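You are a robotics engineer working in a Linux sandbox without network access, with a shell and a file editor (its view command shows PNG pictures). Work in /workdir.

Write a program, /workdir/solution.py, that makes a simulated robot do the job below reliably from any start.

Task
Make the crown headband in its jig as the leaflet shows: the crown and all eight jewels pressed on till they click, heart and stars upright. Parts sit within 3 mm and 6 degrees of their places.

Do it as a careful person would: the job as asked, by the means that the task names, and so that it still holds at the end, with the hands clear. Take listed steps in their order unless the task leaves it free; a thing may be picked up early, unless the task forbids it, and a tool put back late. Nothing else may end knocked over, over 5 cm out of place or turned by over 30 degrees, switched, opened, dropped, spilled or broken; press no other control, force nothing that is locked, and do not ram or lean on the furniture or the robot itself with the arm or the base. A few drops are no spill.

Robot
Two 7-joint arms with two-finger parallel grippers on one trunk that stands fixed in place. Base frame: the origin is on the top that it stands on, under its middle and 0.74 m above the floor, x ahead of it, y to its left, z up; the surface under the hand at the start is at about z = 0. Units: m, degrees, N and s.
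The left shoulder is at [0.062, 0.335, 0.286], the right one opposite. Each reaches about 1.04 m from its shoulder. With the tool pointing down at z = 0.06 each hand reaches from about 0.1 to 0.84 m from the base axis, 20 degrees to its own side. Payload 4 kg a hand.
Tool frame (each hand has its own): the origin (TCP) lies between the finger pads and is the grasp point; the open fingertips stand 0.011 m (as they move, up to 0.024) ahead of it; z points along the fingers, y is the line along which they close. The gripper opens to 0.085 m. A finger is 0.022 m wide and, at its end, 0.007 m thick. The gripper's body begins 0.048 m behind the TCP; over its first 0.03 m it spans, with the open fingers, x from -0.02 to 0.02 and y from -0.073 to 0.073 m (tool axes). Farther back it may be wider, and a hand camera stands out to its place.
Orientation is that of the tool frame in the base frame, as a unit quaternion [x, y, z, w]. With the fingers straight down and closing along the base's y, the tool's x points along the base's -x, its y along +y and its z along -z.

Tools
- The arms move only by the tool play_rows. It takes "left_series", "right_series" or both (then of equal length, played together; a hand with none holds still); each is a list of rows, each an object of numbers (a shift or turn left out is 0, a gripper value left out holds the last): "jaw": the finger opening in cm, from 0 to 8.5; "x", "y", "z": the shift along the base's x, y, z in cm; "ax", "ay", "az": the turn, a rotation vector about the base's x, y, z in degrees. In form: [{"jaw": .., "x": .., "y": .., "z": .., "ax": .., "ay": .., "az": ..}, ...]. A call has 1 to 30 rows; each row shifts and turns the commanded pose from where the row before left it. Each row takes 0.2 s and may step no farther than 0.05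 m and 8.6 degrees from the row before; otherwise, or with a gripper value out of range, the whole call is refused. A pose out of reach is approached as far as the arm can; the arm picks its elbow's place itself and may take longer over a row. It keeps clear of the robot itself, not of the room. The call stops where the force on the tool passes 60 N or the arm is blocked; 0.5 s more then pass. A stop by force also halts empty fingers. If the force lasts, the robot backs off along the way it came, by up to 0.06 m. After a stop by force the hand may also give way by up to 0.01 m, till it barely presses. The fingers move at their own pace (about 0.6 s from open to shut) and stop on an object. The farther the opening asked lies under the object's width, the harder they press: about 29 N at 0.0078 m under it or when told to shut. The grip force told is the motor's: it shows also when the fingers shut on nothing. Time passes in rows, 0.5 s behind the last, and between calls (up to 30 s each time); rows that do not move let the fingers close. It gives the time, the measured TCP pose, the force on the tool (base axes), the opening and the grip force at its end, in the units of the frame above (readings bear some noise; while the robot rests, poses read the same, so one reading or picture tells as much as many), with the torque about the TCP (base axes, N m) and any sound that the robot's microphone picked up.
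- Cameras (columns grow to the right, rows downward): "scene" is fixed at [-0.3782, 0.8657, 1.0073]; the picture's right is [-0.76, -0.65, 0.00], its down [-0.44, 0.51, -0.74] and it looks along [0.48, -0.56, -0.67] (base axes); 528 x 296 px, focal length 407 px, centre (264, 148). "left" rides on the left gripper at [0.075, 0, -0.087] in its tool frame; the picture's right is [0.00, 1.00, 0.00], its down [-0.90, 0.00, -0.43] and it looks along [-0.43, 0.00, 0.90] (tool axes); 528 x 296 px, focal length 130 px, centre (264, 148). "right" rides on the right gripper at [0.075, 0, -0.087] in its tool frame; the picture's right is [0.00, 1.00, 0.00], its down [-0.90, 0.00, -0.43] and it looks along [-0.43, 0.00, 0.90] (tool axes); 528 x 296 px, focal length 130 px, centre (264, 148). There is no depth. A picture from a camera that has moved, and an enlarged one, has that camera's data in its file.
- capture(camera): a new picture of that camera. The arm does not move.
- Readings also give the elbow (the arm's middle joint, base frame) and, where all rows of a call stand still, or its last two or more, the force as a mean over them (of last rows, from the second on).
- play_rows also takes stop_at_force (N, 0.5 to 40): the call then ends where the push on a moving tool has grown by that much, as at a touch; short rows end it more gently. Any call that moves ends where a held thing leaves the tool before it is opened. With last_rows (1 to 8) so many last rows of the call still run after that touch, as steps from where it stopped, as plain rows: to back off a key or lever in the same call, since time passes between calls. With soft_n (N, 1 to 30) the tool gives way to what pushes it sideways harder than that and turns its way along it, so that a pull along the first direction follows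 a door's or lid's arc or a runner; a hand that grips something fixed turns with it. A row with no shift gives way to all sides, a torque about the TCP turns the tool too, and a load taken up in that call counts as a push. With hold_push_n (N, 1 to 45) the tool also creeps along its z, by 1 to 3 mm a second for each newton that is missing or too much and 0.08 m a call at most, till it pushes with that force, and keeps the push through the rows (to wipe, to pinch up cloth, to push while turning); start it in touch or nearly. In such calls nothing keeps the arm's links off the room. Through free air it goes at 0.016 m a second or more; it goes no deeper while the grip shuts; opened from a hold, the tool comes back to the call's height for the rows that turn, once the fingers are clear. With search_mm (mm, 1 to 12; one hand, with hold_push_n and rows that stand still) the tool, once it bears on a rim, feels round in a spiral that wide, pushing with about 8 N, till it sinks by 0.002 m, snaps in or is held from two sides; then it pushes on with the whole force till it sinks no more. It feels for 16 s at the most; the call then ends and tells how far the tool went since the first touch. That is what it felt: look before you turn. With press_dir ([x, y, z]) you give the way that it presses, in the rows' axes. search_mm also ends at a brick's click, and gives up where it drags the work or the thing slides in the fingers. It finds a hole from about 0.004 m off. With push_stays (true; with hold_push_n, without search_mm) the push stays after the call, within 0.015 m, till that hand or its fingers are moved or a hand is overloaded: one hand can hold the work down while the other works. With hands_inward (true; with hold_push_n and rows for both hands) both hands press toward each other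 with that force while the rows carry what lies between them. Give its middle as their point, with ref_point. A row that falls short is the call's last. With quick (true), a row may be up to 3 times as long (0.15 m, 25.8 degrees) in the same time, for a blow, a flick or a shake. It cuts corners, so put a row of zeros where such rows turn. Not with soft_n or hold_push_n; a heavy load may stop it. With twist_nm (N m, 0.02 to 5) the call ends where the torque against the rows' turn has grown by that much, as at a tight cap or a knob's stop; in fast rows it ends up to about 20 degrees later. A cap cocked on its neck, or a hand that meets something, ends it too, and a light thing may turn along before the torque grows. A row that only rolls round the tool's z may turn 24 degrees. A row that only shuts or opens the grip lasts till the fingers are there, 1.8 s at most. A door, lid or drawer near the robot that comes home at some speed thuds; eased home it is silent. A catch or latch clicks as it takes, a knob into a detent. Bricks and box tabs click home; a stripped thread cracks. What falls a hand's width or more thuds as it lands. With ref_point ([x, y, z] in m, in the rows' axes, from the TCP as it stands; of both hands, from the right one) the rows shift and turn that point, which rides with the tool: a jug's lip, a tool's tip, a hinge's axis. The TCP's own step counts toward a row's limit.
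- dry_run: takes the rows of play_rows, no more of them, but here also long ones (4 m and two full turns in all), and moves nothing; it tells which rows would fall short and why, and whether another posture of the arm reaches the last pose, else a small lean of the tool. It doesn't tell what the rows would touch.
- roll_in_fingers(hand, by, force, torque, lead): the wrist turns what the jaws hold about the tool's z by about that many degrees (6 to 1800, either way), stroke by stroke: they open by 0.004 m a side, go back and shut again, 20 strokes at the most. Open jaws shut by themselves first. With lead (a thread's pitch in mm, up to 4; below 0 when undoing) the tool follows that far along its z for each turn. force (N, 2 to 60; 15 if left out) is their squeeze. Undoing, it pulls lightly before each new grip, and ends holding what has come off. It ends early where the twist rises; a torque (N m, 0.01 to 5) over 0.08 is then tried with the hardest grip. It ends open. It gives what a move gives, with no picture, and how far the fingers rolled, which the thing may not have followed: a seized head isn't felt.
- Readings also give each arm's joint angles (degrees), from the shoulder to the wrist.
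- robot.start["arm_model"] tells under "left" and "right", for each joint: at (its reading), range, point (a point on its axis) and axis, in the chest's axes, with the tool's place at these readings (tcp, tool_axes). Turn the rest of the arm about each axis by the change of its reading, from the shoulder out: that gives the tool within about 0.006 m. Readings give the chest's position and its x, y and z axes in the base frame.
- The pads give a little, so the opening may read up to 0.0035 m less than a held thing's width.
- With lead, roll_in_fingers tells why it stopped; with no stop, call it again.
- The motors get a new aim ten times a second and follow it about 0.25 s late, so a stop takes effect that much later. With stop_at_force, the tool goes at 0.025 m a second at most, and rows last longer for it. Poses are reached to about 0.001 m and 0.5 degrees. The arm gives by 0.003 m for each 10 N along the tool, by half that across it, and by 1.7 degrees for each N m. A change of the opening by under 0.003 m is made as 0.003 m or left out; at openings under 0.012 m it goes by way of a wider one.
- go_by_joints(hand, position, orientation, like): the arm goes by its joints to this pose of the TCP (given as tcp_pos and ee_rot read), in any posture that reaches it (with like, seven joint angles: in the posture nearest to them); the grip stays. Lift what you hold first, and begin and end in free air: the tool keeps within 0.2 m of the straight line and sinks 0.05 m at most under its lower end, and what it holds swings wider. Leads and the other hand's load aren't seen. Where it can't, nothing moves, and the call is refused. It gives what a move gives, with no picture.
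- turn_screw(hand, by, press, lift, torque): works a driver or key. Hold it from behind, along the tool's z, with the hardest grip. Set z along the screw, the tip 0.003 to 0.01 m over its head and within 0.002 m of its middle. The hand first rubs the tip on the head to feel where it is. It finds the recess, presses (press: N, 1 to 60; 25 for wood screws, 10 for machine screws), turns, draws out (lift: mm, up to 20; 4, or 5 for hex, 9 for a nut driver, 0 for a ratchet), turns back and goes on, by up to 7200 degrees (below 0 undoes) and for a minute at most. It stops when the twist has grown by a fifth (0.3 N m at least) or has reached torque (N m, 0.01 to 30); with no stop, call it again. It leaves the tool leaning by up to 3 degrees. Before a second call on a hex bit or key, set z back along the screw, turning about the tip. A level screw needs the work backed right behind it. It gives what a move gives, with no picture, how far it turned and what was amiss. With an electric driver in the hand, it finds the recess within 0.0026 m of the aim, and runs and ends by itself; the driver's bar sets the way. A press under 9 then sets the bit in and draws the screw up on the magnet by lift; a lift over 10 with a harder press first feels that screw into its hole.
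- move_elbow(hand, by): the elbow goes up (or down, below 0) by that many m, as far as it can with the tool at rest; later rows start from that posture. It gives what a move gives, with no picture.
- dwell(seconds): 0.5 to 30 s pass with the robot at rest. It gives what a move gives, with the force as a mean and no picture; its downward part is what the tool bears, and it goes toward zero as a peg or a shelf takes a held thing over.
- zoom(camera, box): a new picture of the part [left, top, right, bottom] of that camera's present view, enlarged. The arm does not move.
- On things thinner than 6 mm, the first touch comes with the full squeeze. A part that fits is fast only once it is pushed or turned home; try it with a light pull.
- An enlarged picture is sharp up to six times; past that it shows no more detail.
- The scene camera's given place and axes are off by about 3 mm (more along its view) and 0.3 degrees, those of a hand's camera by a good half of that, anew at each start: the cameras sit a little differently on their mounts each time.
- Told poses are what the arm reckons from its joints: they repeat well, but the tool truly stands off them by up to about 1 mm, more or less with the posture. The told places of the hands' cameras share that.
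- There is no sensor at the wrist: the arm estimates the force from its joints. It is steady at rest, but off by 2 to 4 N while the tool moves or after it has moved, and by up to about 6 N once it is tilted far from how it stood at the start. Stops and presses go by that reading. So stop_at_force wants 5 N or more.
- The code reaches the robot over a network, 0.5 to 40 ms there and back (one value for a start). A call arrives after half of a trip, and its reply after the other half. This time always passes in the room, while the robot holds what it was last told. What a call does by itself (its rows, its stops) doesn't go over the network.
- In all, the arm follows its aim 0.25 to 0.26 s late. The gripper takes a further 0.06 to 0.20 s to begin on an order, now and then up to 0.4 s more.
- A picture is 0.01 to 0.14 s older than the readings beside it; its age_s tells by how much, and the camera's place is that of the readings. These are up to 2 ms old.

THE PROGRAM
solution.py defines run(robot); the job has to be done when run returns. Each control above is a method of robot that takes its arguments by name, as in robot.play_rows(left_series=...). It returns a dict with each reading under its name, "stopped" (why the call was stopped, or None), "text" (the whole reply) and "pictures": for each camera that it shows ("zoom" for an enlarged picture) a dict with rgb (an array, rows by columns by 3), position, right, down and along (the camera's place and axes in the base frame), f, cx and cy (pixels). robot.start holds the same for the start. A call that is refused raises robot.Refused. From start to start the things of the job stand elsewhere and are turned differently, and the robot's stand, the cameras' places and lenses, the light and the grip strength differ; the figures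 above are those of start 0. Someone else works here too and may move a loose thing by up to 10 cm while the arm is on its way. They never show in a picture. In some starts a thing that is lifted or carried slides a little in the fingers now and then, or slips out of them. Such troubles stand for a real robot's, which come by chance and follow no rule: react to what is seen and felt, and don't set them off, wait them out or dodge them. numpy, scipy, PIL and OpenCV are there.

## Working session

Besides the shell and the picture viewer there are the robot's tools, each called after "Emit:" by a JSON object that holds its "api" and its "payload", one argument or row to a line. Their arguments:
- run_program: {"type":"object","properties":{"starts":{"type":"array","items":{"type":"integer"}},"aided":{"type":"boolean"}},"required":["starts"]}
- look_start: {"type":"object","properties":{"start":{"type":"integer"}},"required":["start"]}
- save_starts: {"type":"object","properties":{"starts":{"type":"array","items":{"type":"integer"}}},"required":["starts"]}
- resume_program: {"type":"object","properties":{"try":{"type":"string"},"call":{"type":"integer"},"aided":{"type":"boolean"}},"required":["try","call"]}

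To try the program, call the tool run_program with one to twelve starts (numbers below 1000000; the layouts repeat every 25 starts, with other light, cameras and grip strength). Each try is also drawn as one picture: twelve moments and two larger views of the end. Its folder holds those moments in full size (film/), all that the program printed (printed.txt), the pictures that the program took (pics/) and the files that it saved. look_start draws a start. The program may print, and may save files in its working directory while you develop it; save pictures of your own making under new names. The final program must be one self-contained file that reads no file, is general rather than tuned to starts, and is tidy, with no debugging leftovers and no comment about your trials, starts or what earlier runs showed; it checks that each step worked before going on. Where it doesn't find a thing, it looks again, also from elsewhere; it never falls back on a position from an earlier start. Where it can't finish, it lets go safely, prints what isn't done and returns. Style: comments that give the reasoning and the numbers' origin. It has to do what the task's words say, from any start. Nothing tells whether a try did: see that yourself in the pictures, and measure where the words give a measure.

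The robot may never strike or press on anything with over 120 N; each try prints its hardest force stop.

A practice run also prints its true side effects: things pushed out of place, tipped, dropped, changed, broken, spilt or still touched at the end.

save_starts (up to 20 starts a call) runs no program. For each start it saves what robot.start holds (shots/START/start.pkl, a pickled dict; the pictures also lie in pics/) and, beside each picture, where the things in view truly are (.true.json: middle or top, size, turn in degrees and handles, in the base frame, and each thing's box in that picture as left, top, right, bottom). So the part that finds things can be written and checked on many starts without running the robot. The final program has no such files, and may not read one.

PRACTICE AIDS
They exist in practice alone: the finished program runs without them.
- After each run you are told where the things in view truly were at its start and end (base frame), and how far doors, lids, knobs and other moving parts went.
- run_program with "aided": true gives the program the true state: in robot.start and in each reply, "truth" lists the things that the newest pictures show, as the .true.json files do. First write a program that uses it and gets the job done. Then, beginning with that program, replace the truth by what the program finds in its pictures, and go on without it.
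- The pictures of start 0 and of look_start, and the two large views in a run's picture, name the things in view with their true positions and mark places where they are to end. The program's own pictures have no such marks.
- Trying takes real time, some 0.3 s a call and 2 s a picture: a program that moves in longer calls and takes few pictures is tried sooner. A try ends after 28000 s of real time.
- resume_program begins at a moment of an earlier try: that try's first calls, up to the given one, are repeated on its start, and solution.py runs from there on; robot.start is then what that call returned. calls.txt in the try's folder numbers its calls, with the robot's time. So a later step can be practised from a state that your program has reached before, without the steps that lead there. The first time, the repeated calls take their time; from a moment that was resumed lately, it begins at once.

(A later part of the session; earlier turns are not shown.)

View /workdir/my/trouble_168.png

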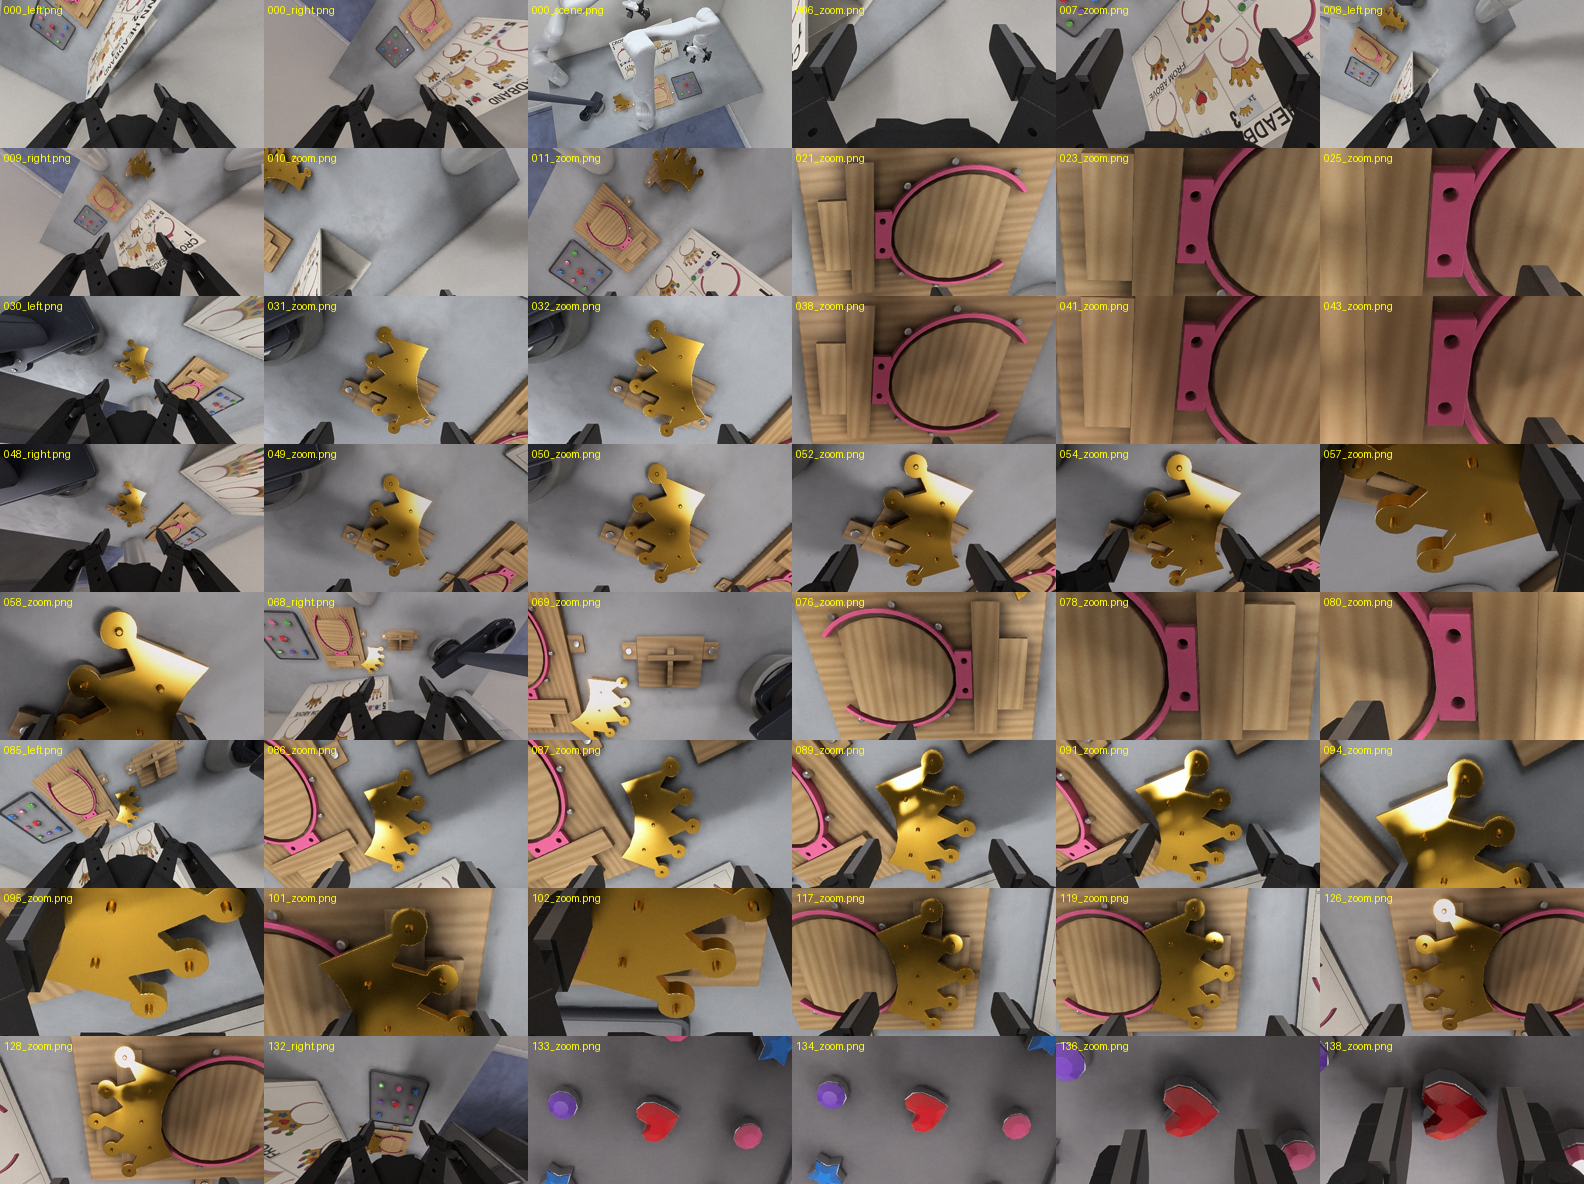

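View /workdir/my/trouble_174.png

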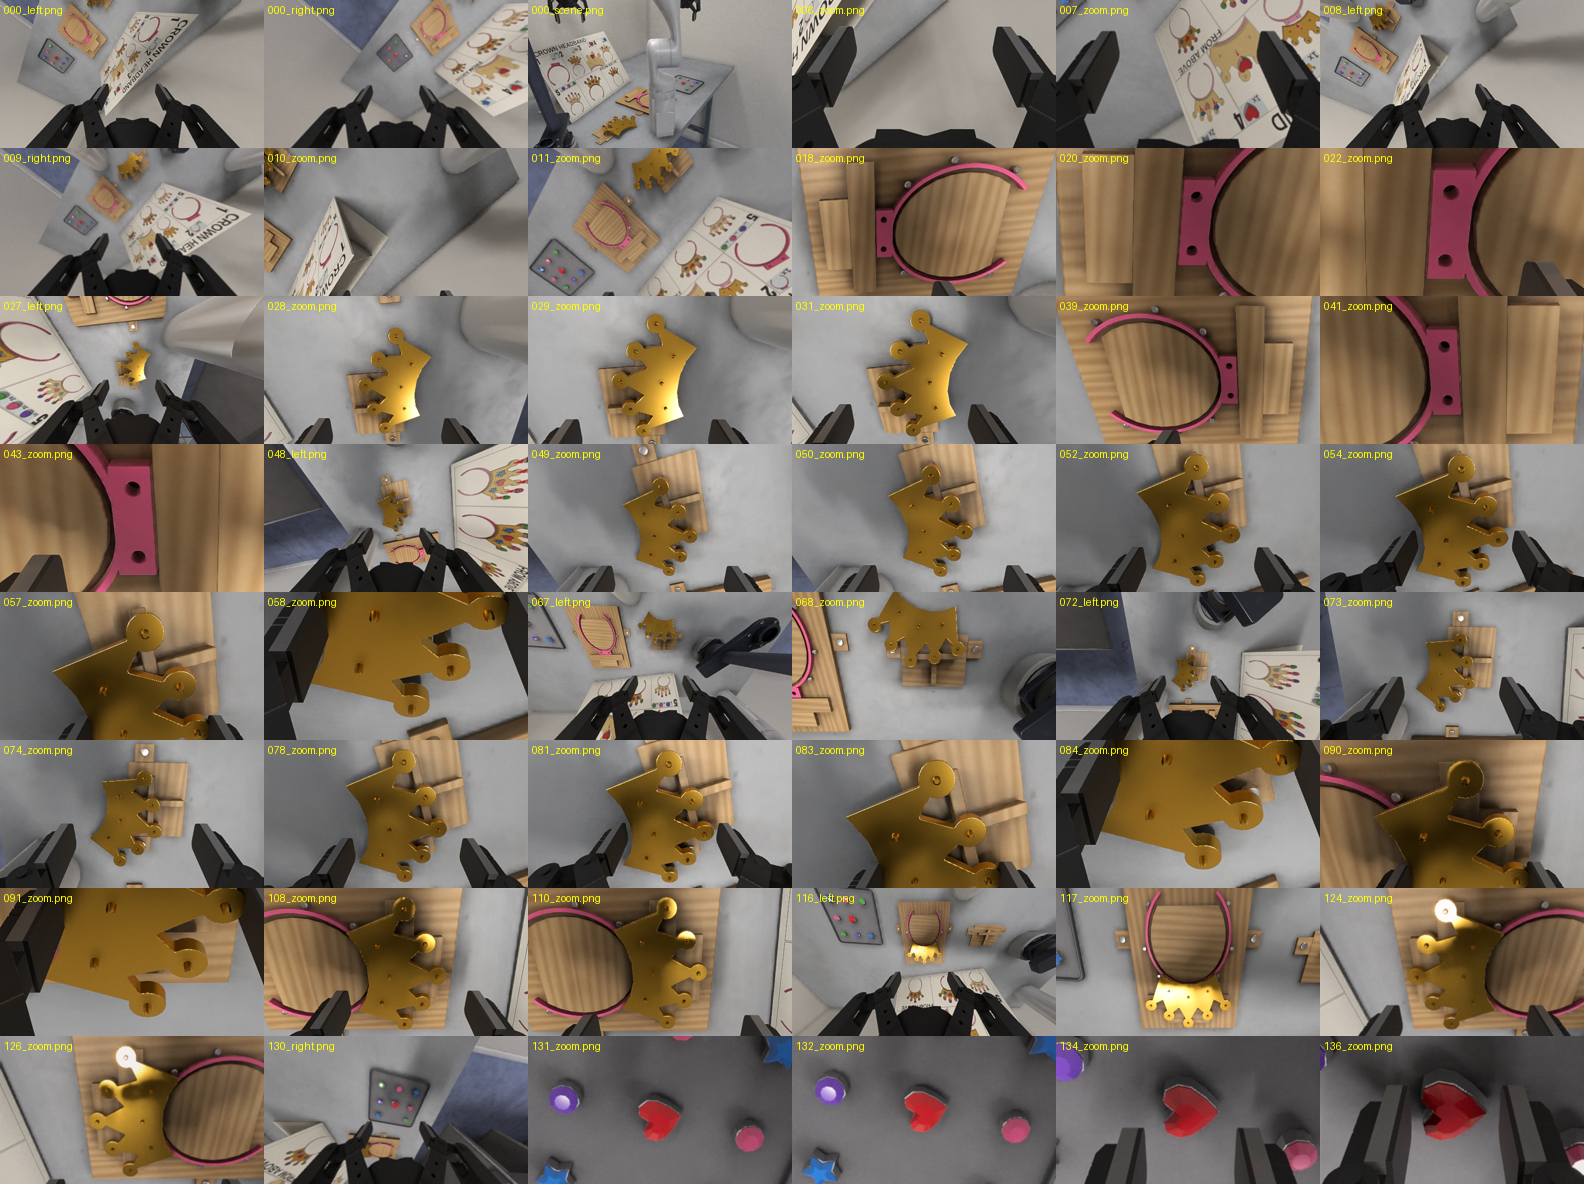

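View /workdir/my/trouble_153.png

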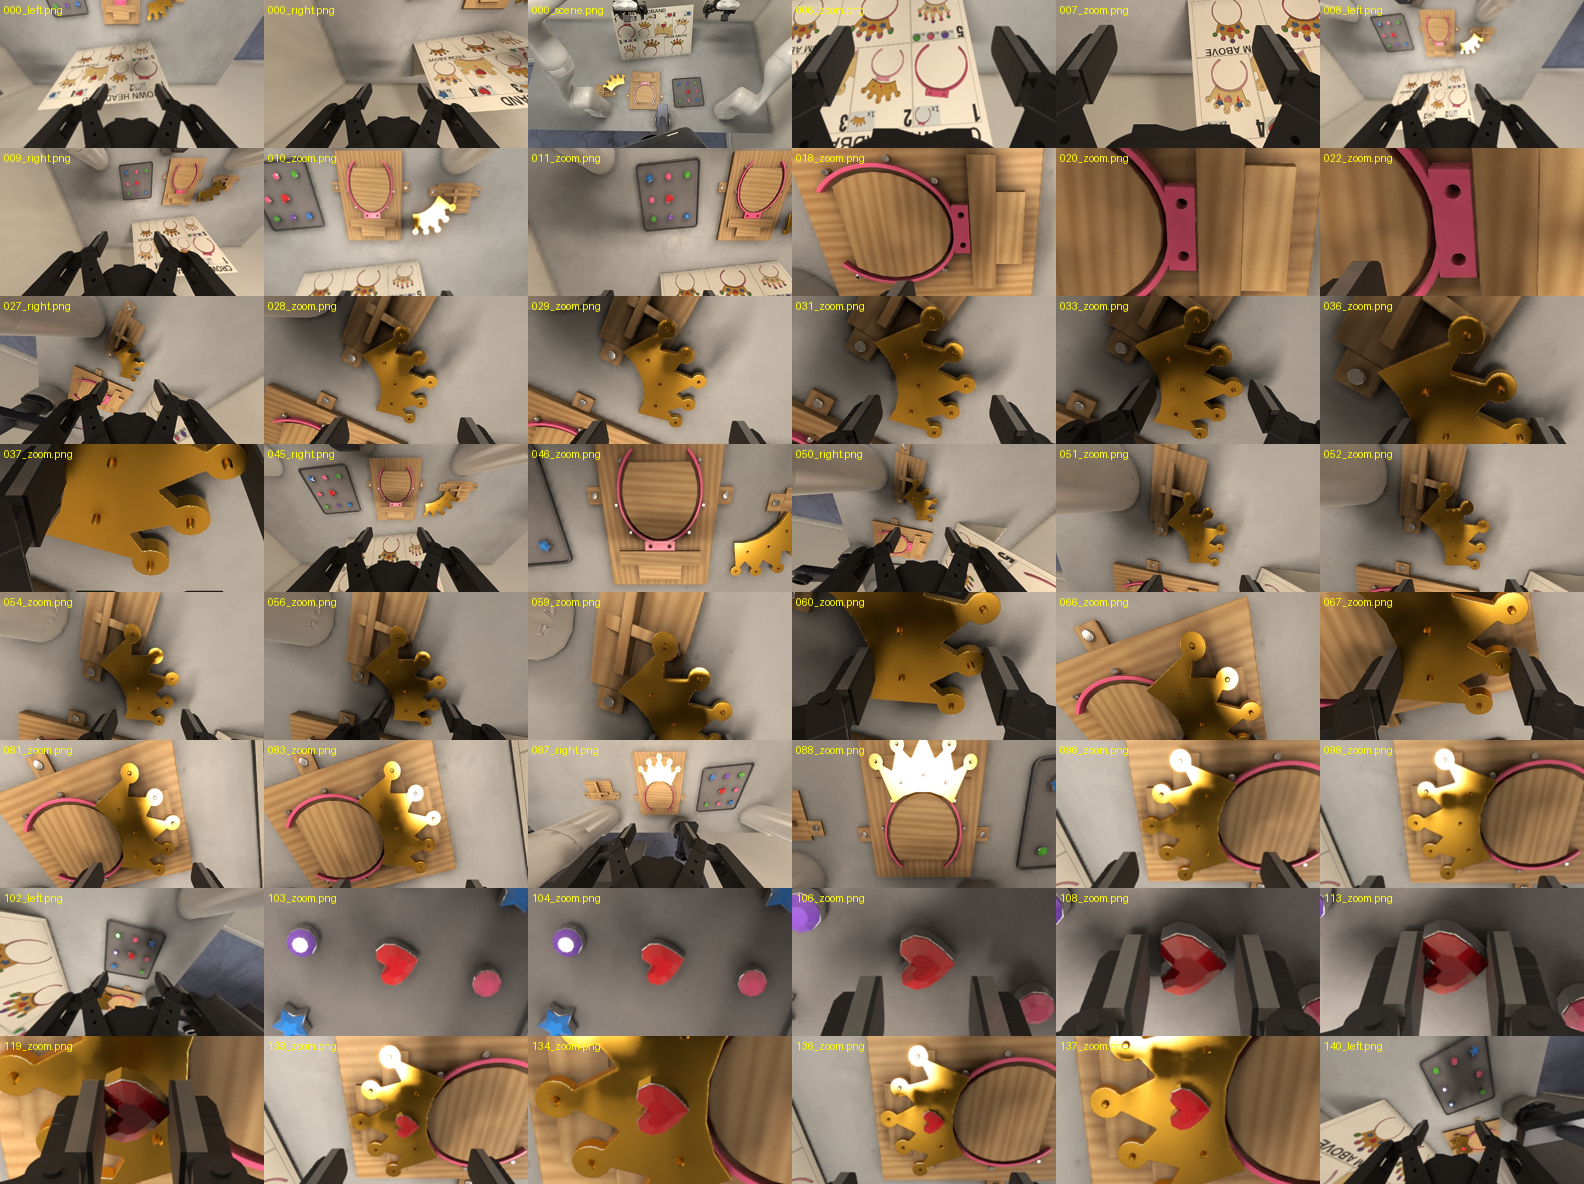

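View /workdir/my/trouble_170.png

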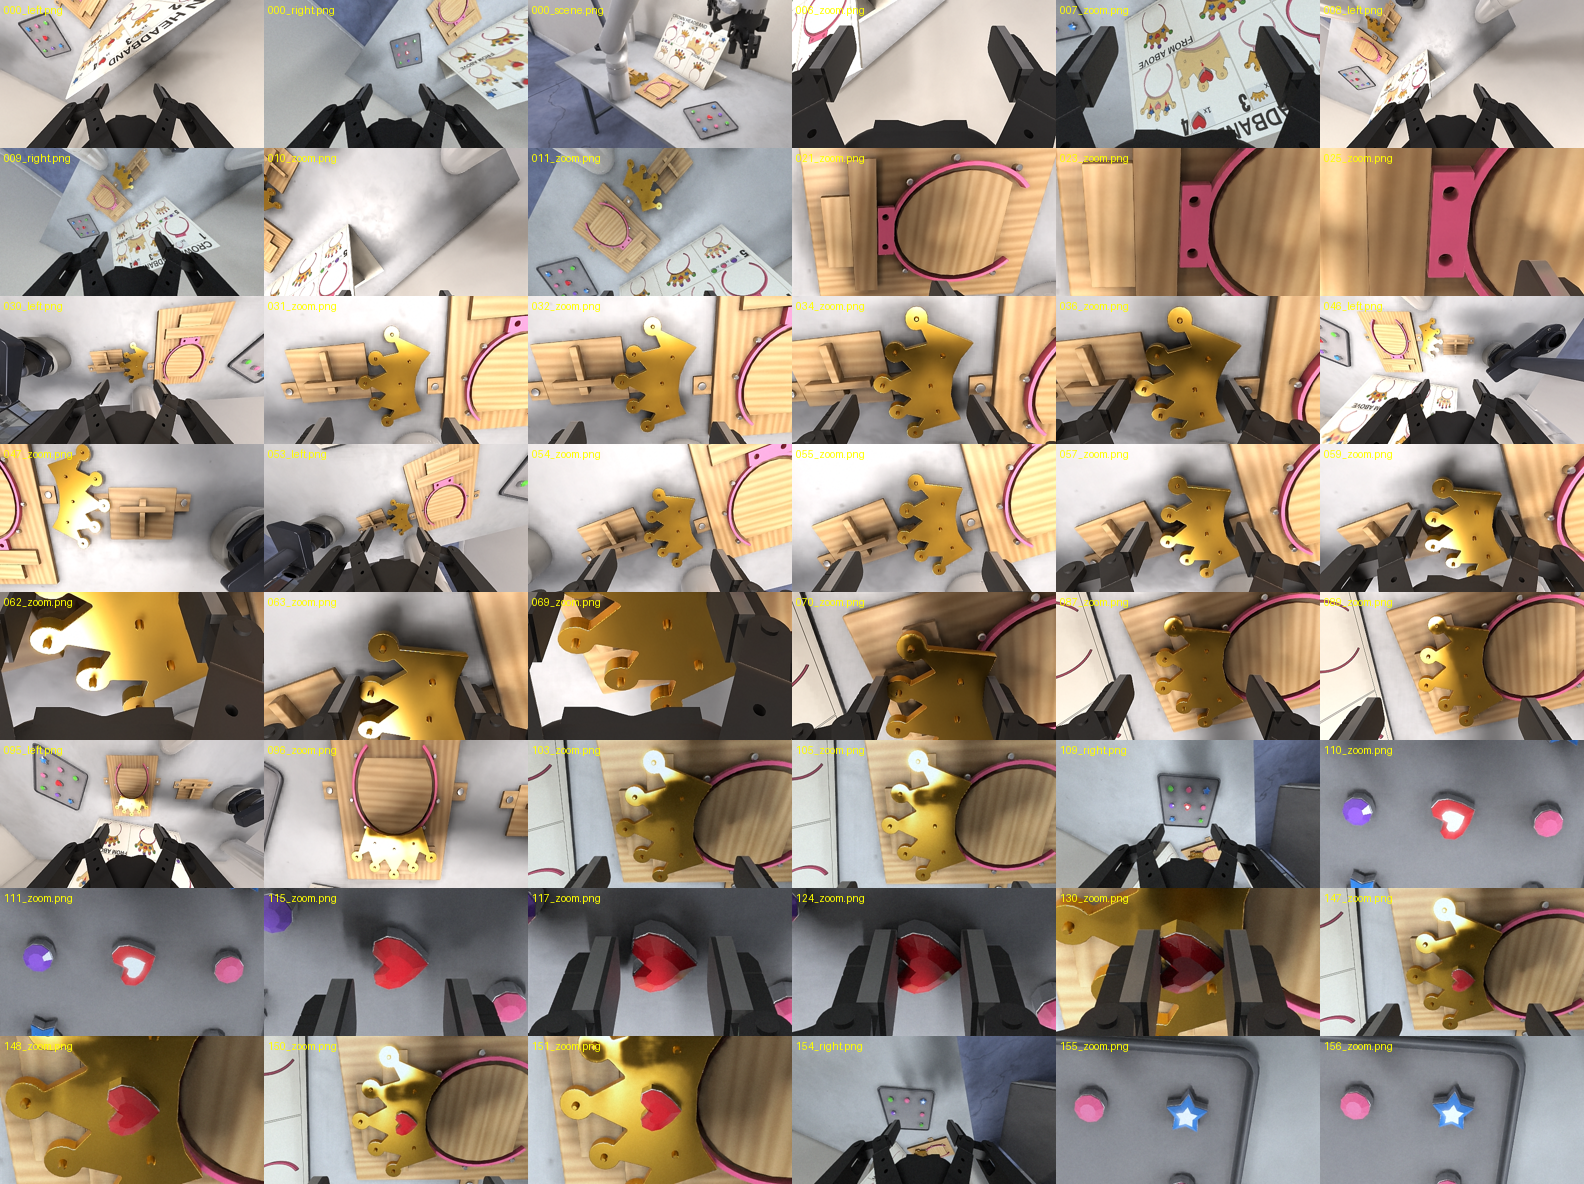

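```bash
cd /workdir && md5sum solution.py runs/042_start175/solution.py runs/041_start152/solution.py && grep -n -E "open\(|imwrite|truth|pickle|\.save\(" solution.py; sed -n 1395,1440p solution.py; cat runs/04[12]_start1[5-7]*/printed.txt | sort | uniq -c
```

```text
e47ade77c6b2c8823f9381ba46ff4bd8  solution.py
e47ade77c6b2c8823f9381ba46ff4bd8  runs/042_start175/solution.py
e47ade77c6b2c8823f9381ba46ff4bd8  runs/041_start152/solution.py
        return plan, view

    def pick(self, plan, view):
        """Take the part, and set the plan's hold to how it really sits in the fingers."""
        arm, kind = plan.arm, plan.kind
        # Two more looks, the last with the fingers round the part: it may have been moved meanwhile.
        views, tilt = [view], 10 if kind is CROWN else 0.3
        for height, reach in ((NEAR, 4 * MM), (0 if kind is CROWN else 2.5 * MM, 1.5 * MM)):
            goal = plan.part @ shift(z=height) @ plan.hold
            if height == NEAR:
                arm.move(goal, opening=plan.open)
            else:
                free = arm.move(goal, 0.005, stop_at_force=TOUCH)
                if distance(arm.tool, goal) > (3 if free else 1.5) * MM:
                    raise Trouble('something is in the way of the hand at the ' + kind.name)
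            views.append(arm.look_at(plan.part, kind.radius + 0.005, kind.radius + 0.005))
            plan.part, _ = fit_part(views, kind, plan.part, reach, (5, 5, 5, tilt, tilt, 10))
            if fit_part(views[-1:], kind, plan.part, 1 * MM, (0.3,) * 6)[1] < 0.35:
                self.views = []
                raise Trouble('the %s has moved' % kind.name)
        if kind is not CROWN:
            self.feel_height(plan, views[-1])
        goal = plan.part @ plan.hold
        if distance(arm.aim, goal) > 0.7 * MM:
            arm.move(goal, 0.002, stop_at_force=TOUCH)
        arm.grip(plan.shut)
        self.holding, self.emptied, self.gripped = plan, [hull_of(kind, plan.part)], True
        if kind is HEART and self.vacant is None:
            self.vacant = plan.part @ shift(z=-SETTING)
        if abs(arm.opening - plan.grip.width) > 2.5 * MM:
            raise Trouble('the fingers did not close squarely on the ' + kind.name)
        plan.hold, plan.held_at = inv(plan.part) @ arm.tool, arm.opening
        self.check_hold(plan, lifted=False)

    @staticmethod
    def check_opening(plan):
        if abs(plan.arm.opening - plan.held_at) > (4 if plan.kind is CROWN else 1.2) * MM:
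            raise Trouble('the %s has slipped in the fingers, or out of them' % plan.kind.name)

    def check_hold(self, plan, lifted=True):
        """Measure how the part sits in the fingers now."""
        arm, kind = plan.arm, plan.kind
        self.check_opening(plan)
        guess = arm.tool @ inv(plan.hold)
        if kind is CROWN:
            views = [arm.look_at(guess @ shift(x), 0.04, 0.05) for x in (-0.036, 0.036)]
     24 The crown and all eight jewels have clicked into their places.
      1 Trouble: no clear way for the left arm
      1 Trouble: something is in the way of the hand at the crown
      2 Trouble: the blue star has moved
      2 Trouble: the crown has slipped in the fingers, or out of them
      1 Trouble: the fingers did not close squarely on the crown
      1 Trouble: the hand was stopped on its way
      1 Trouble: the purple round jewel has moved
      2 Trouble: the red heart has moved
```

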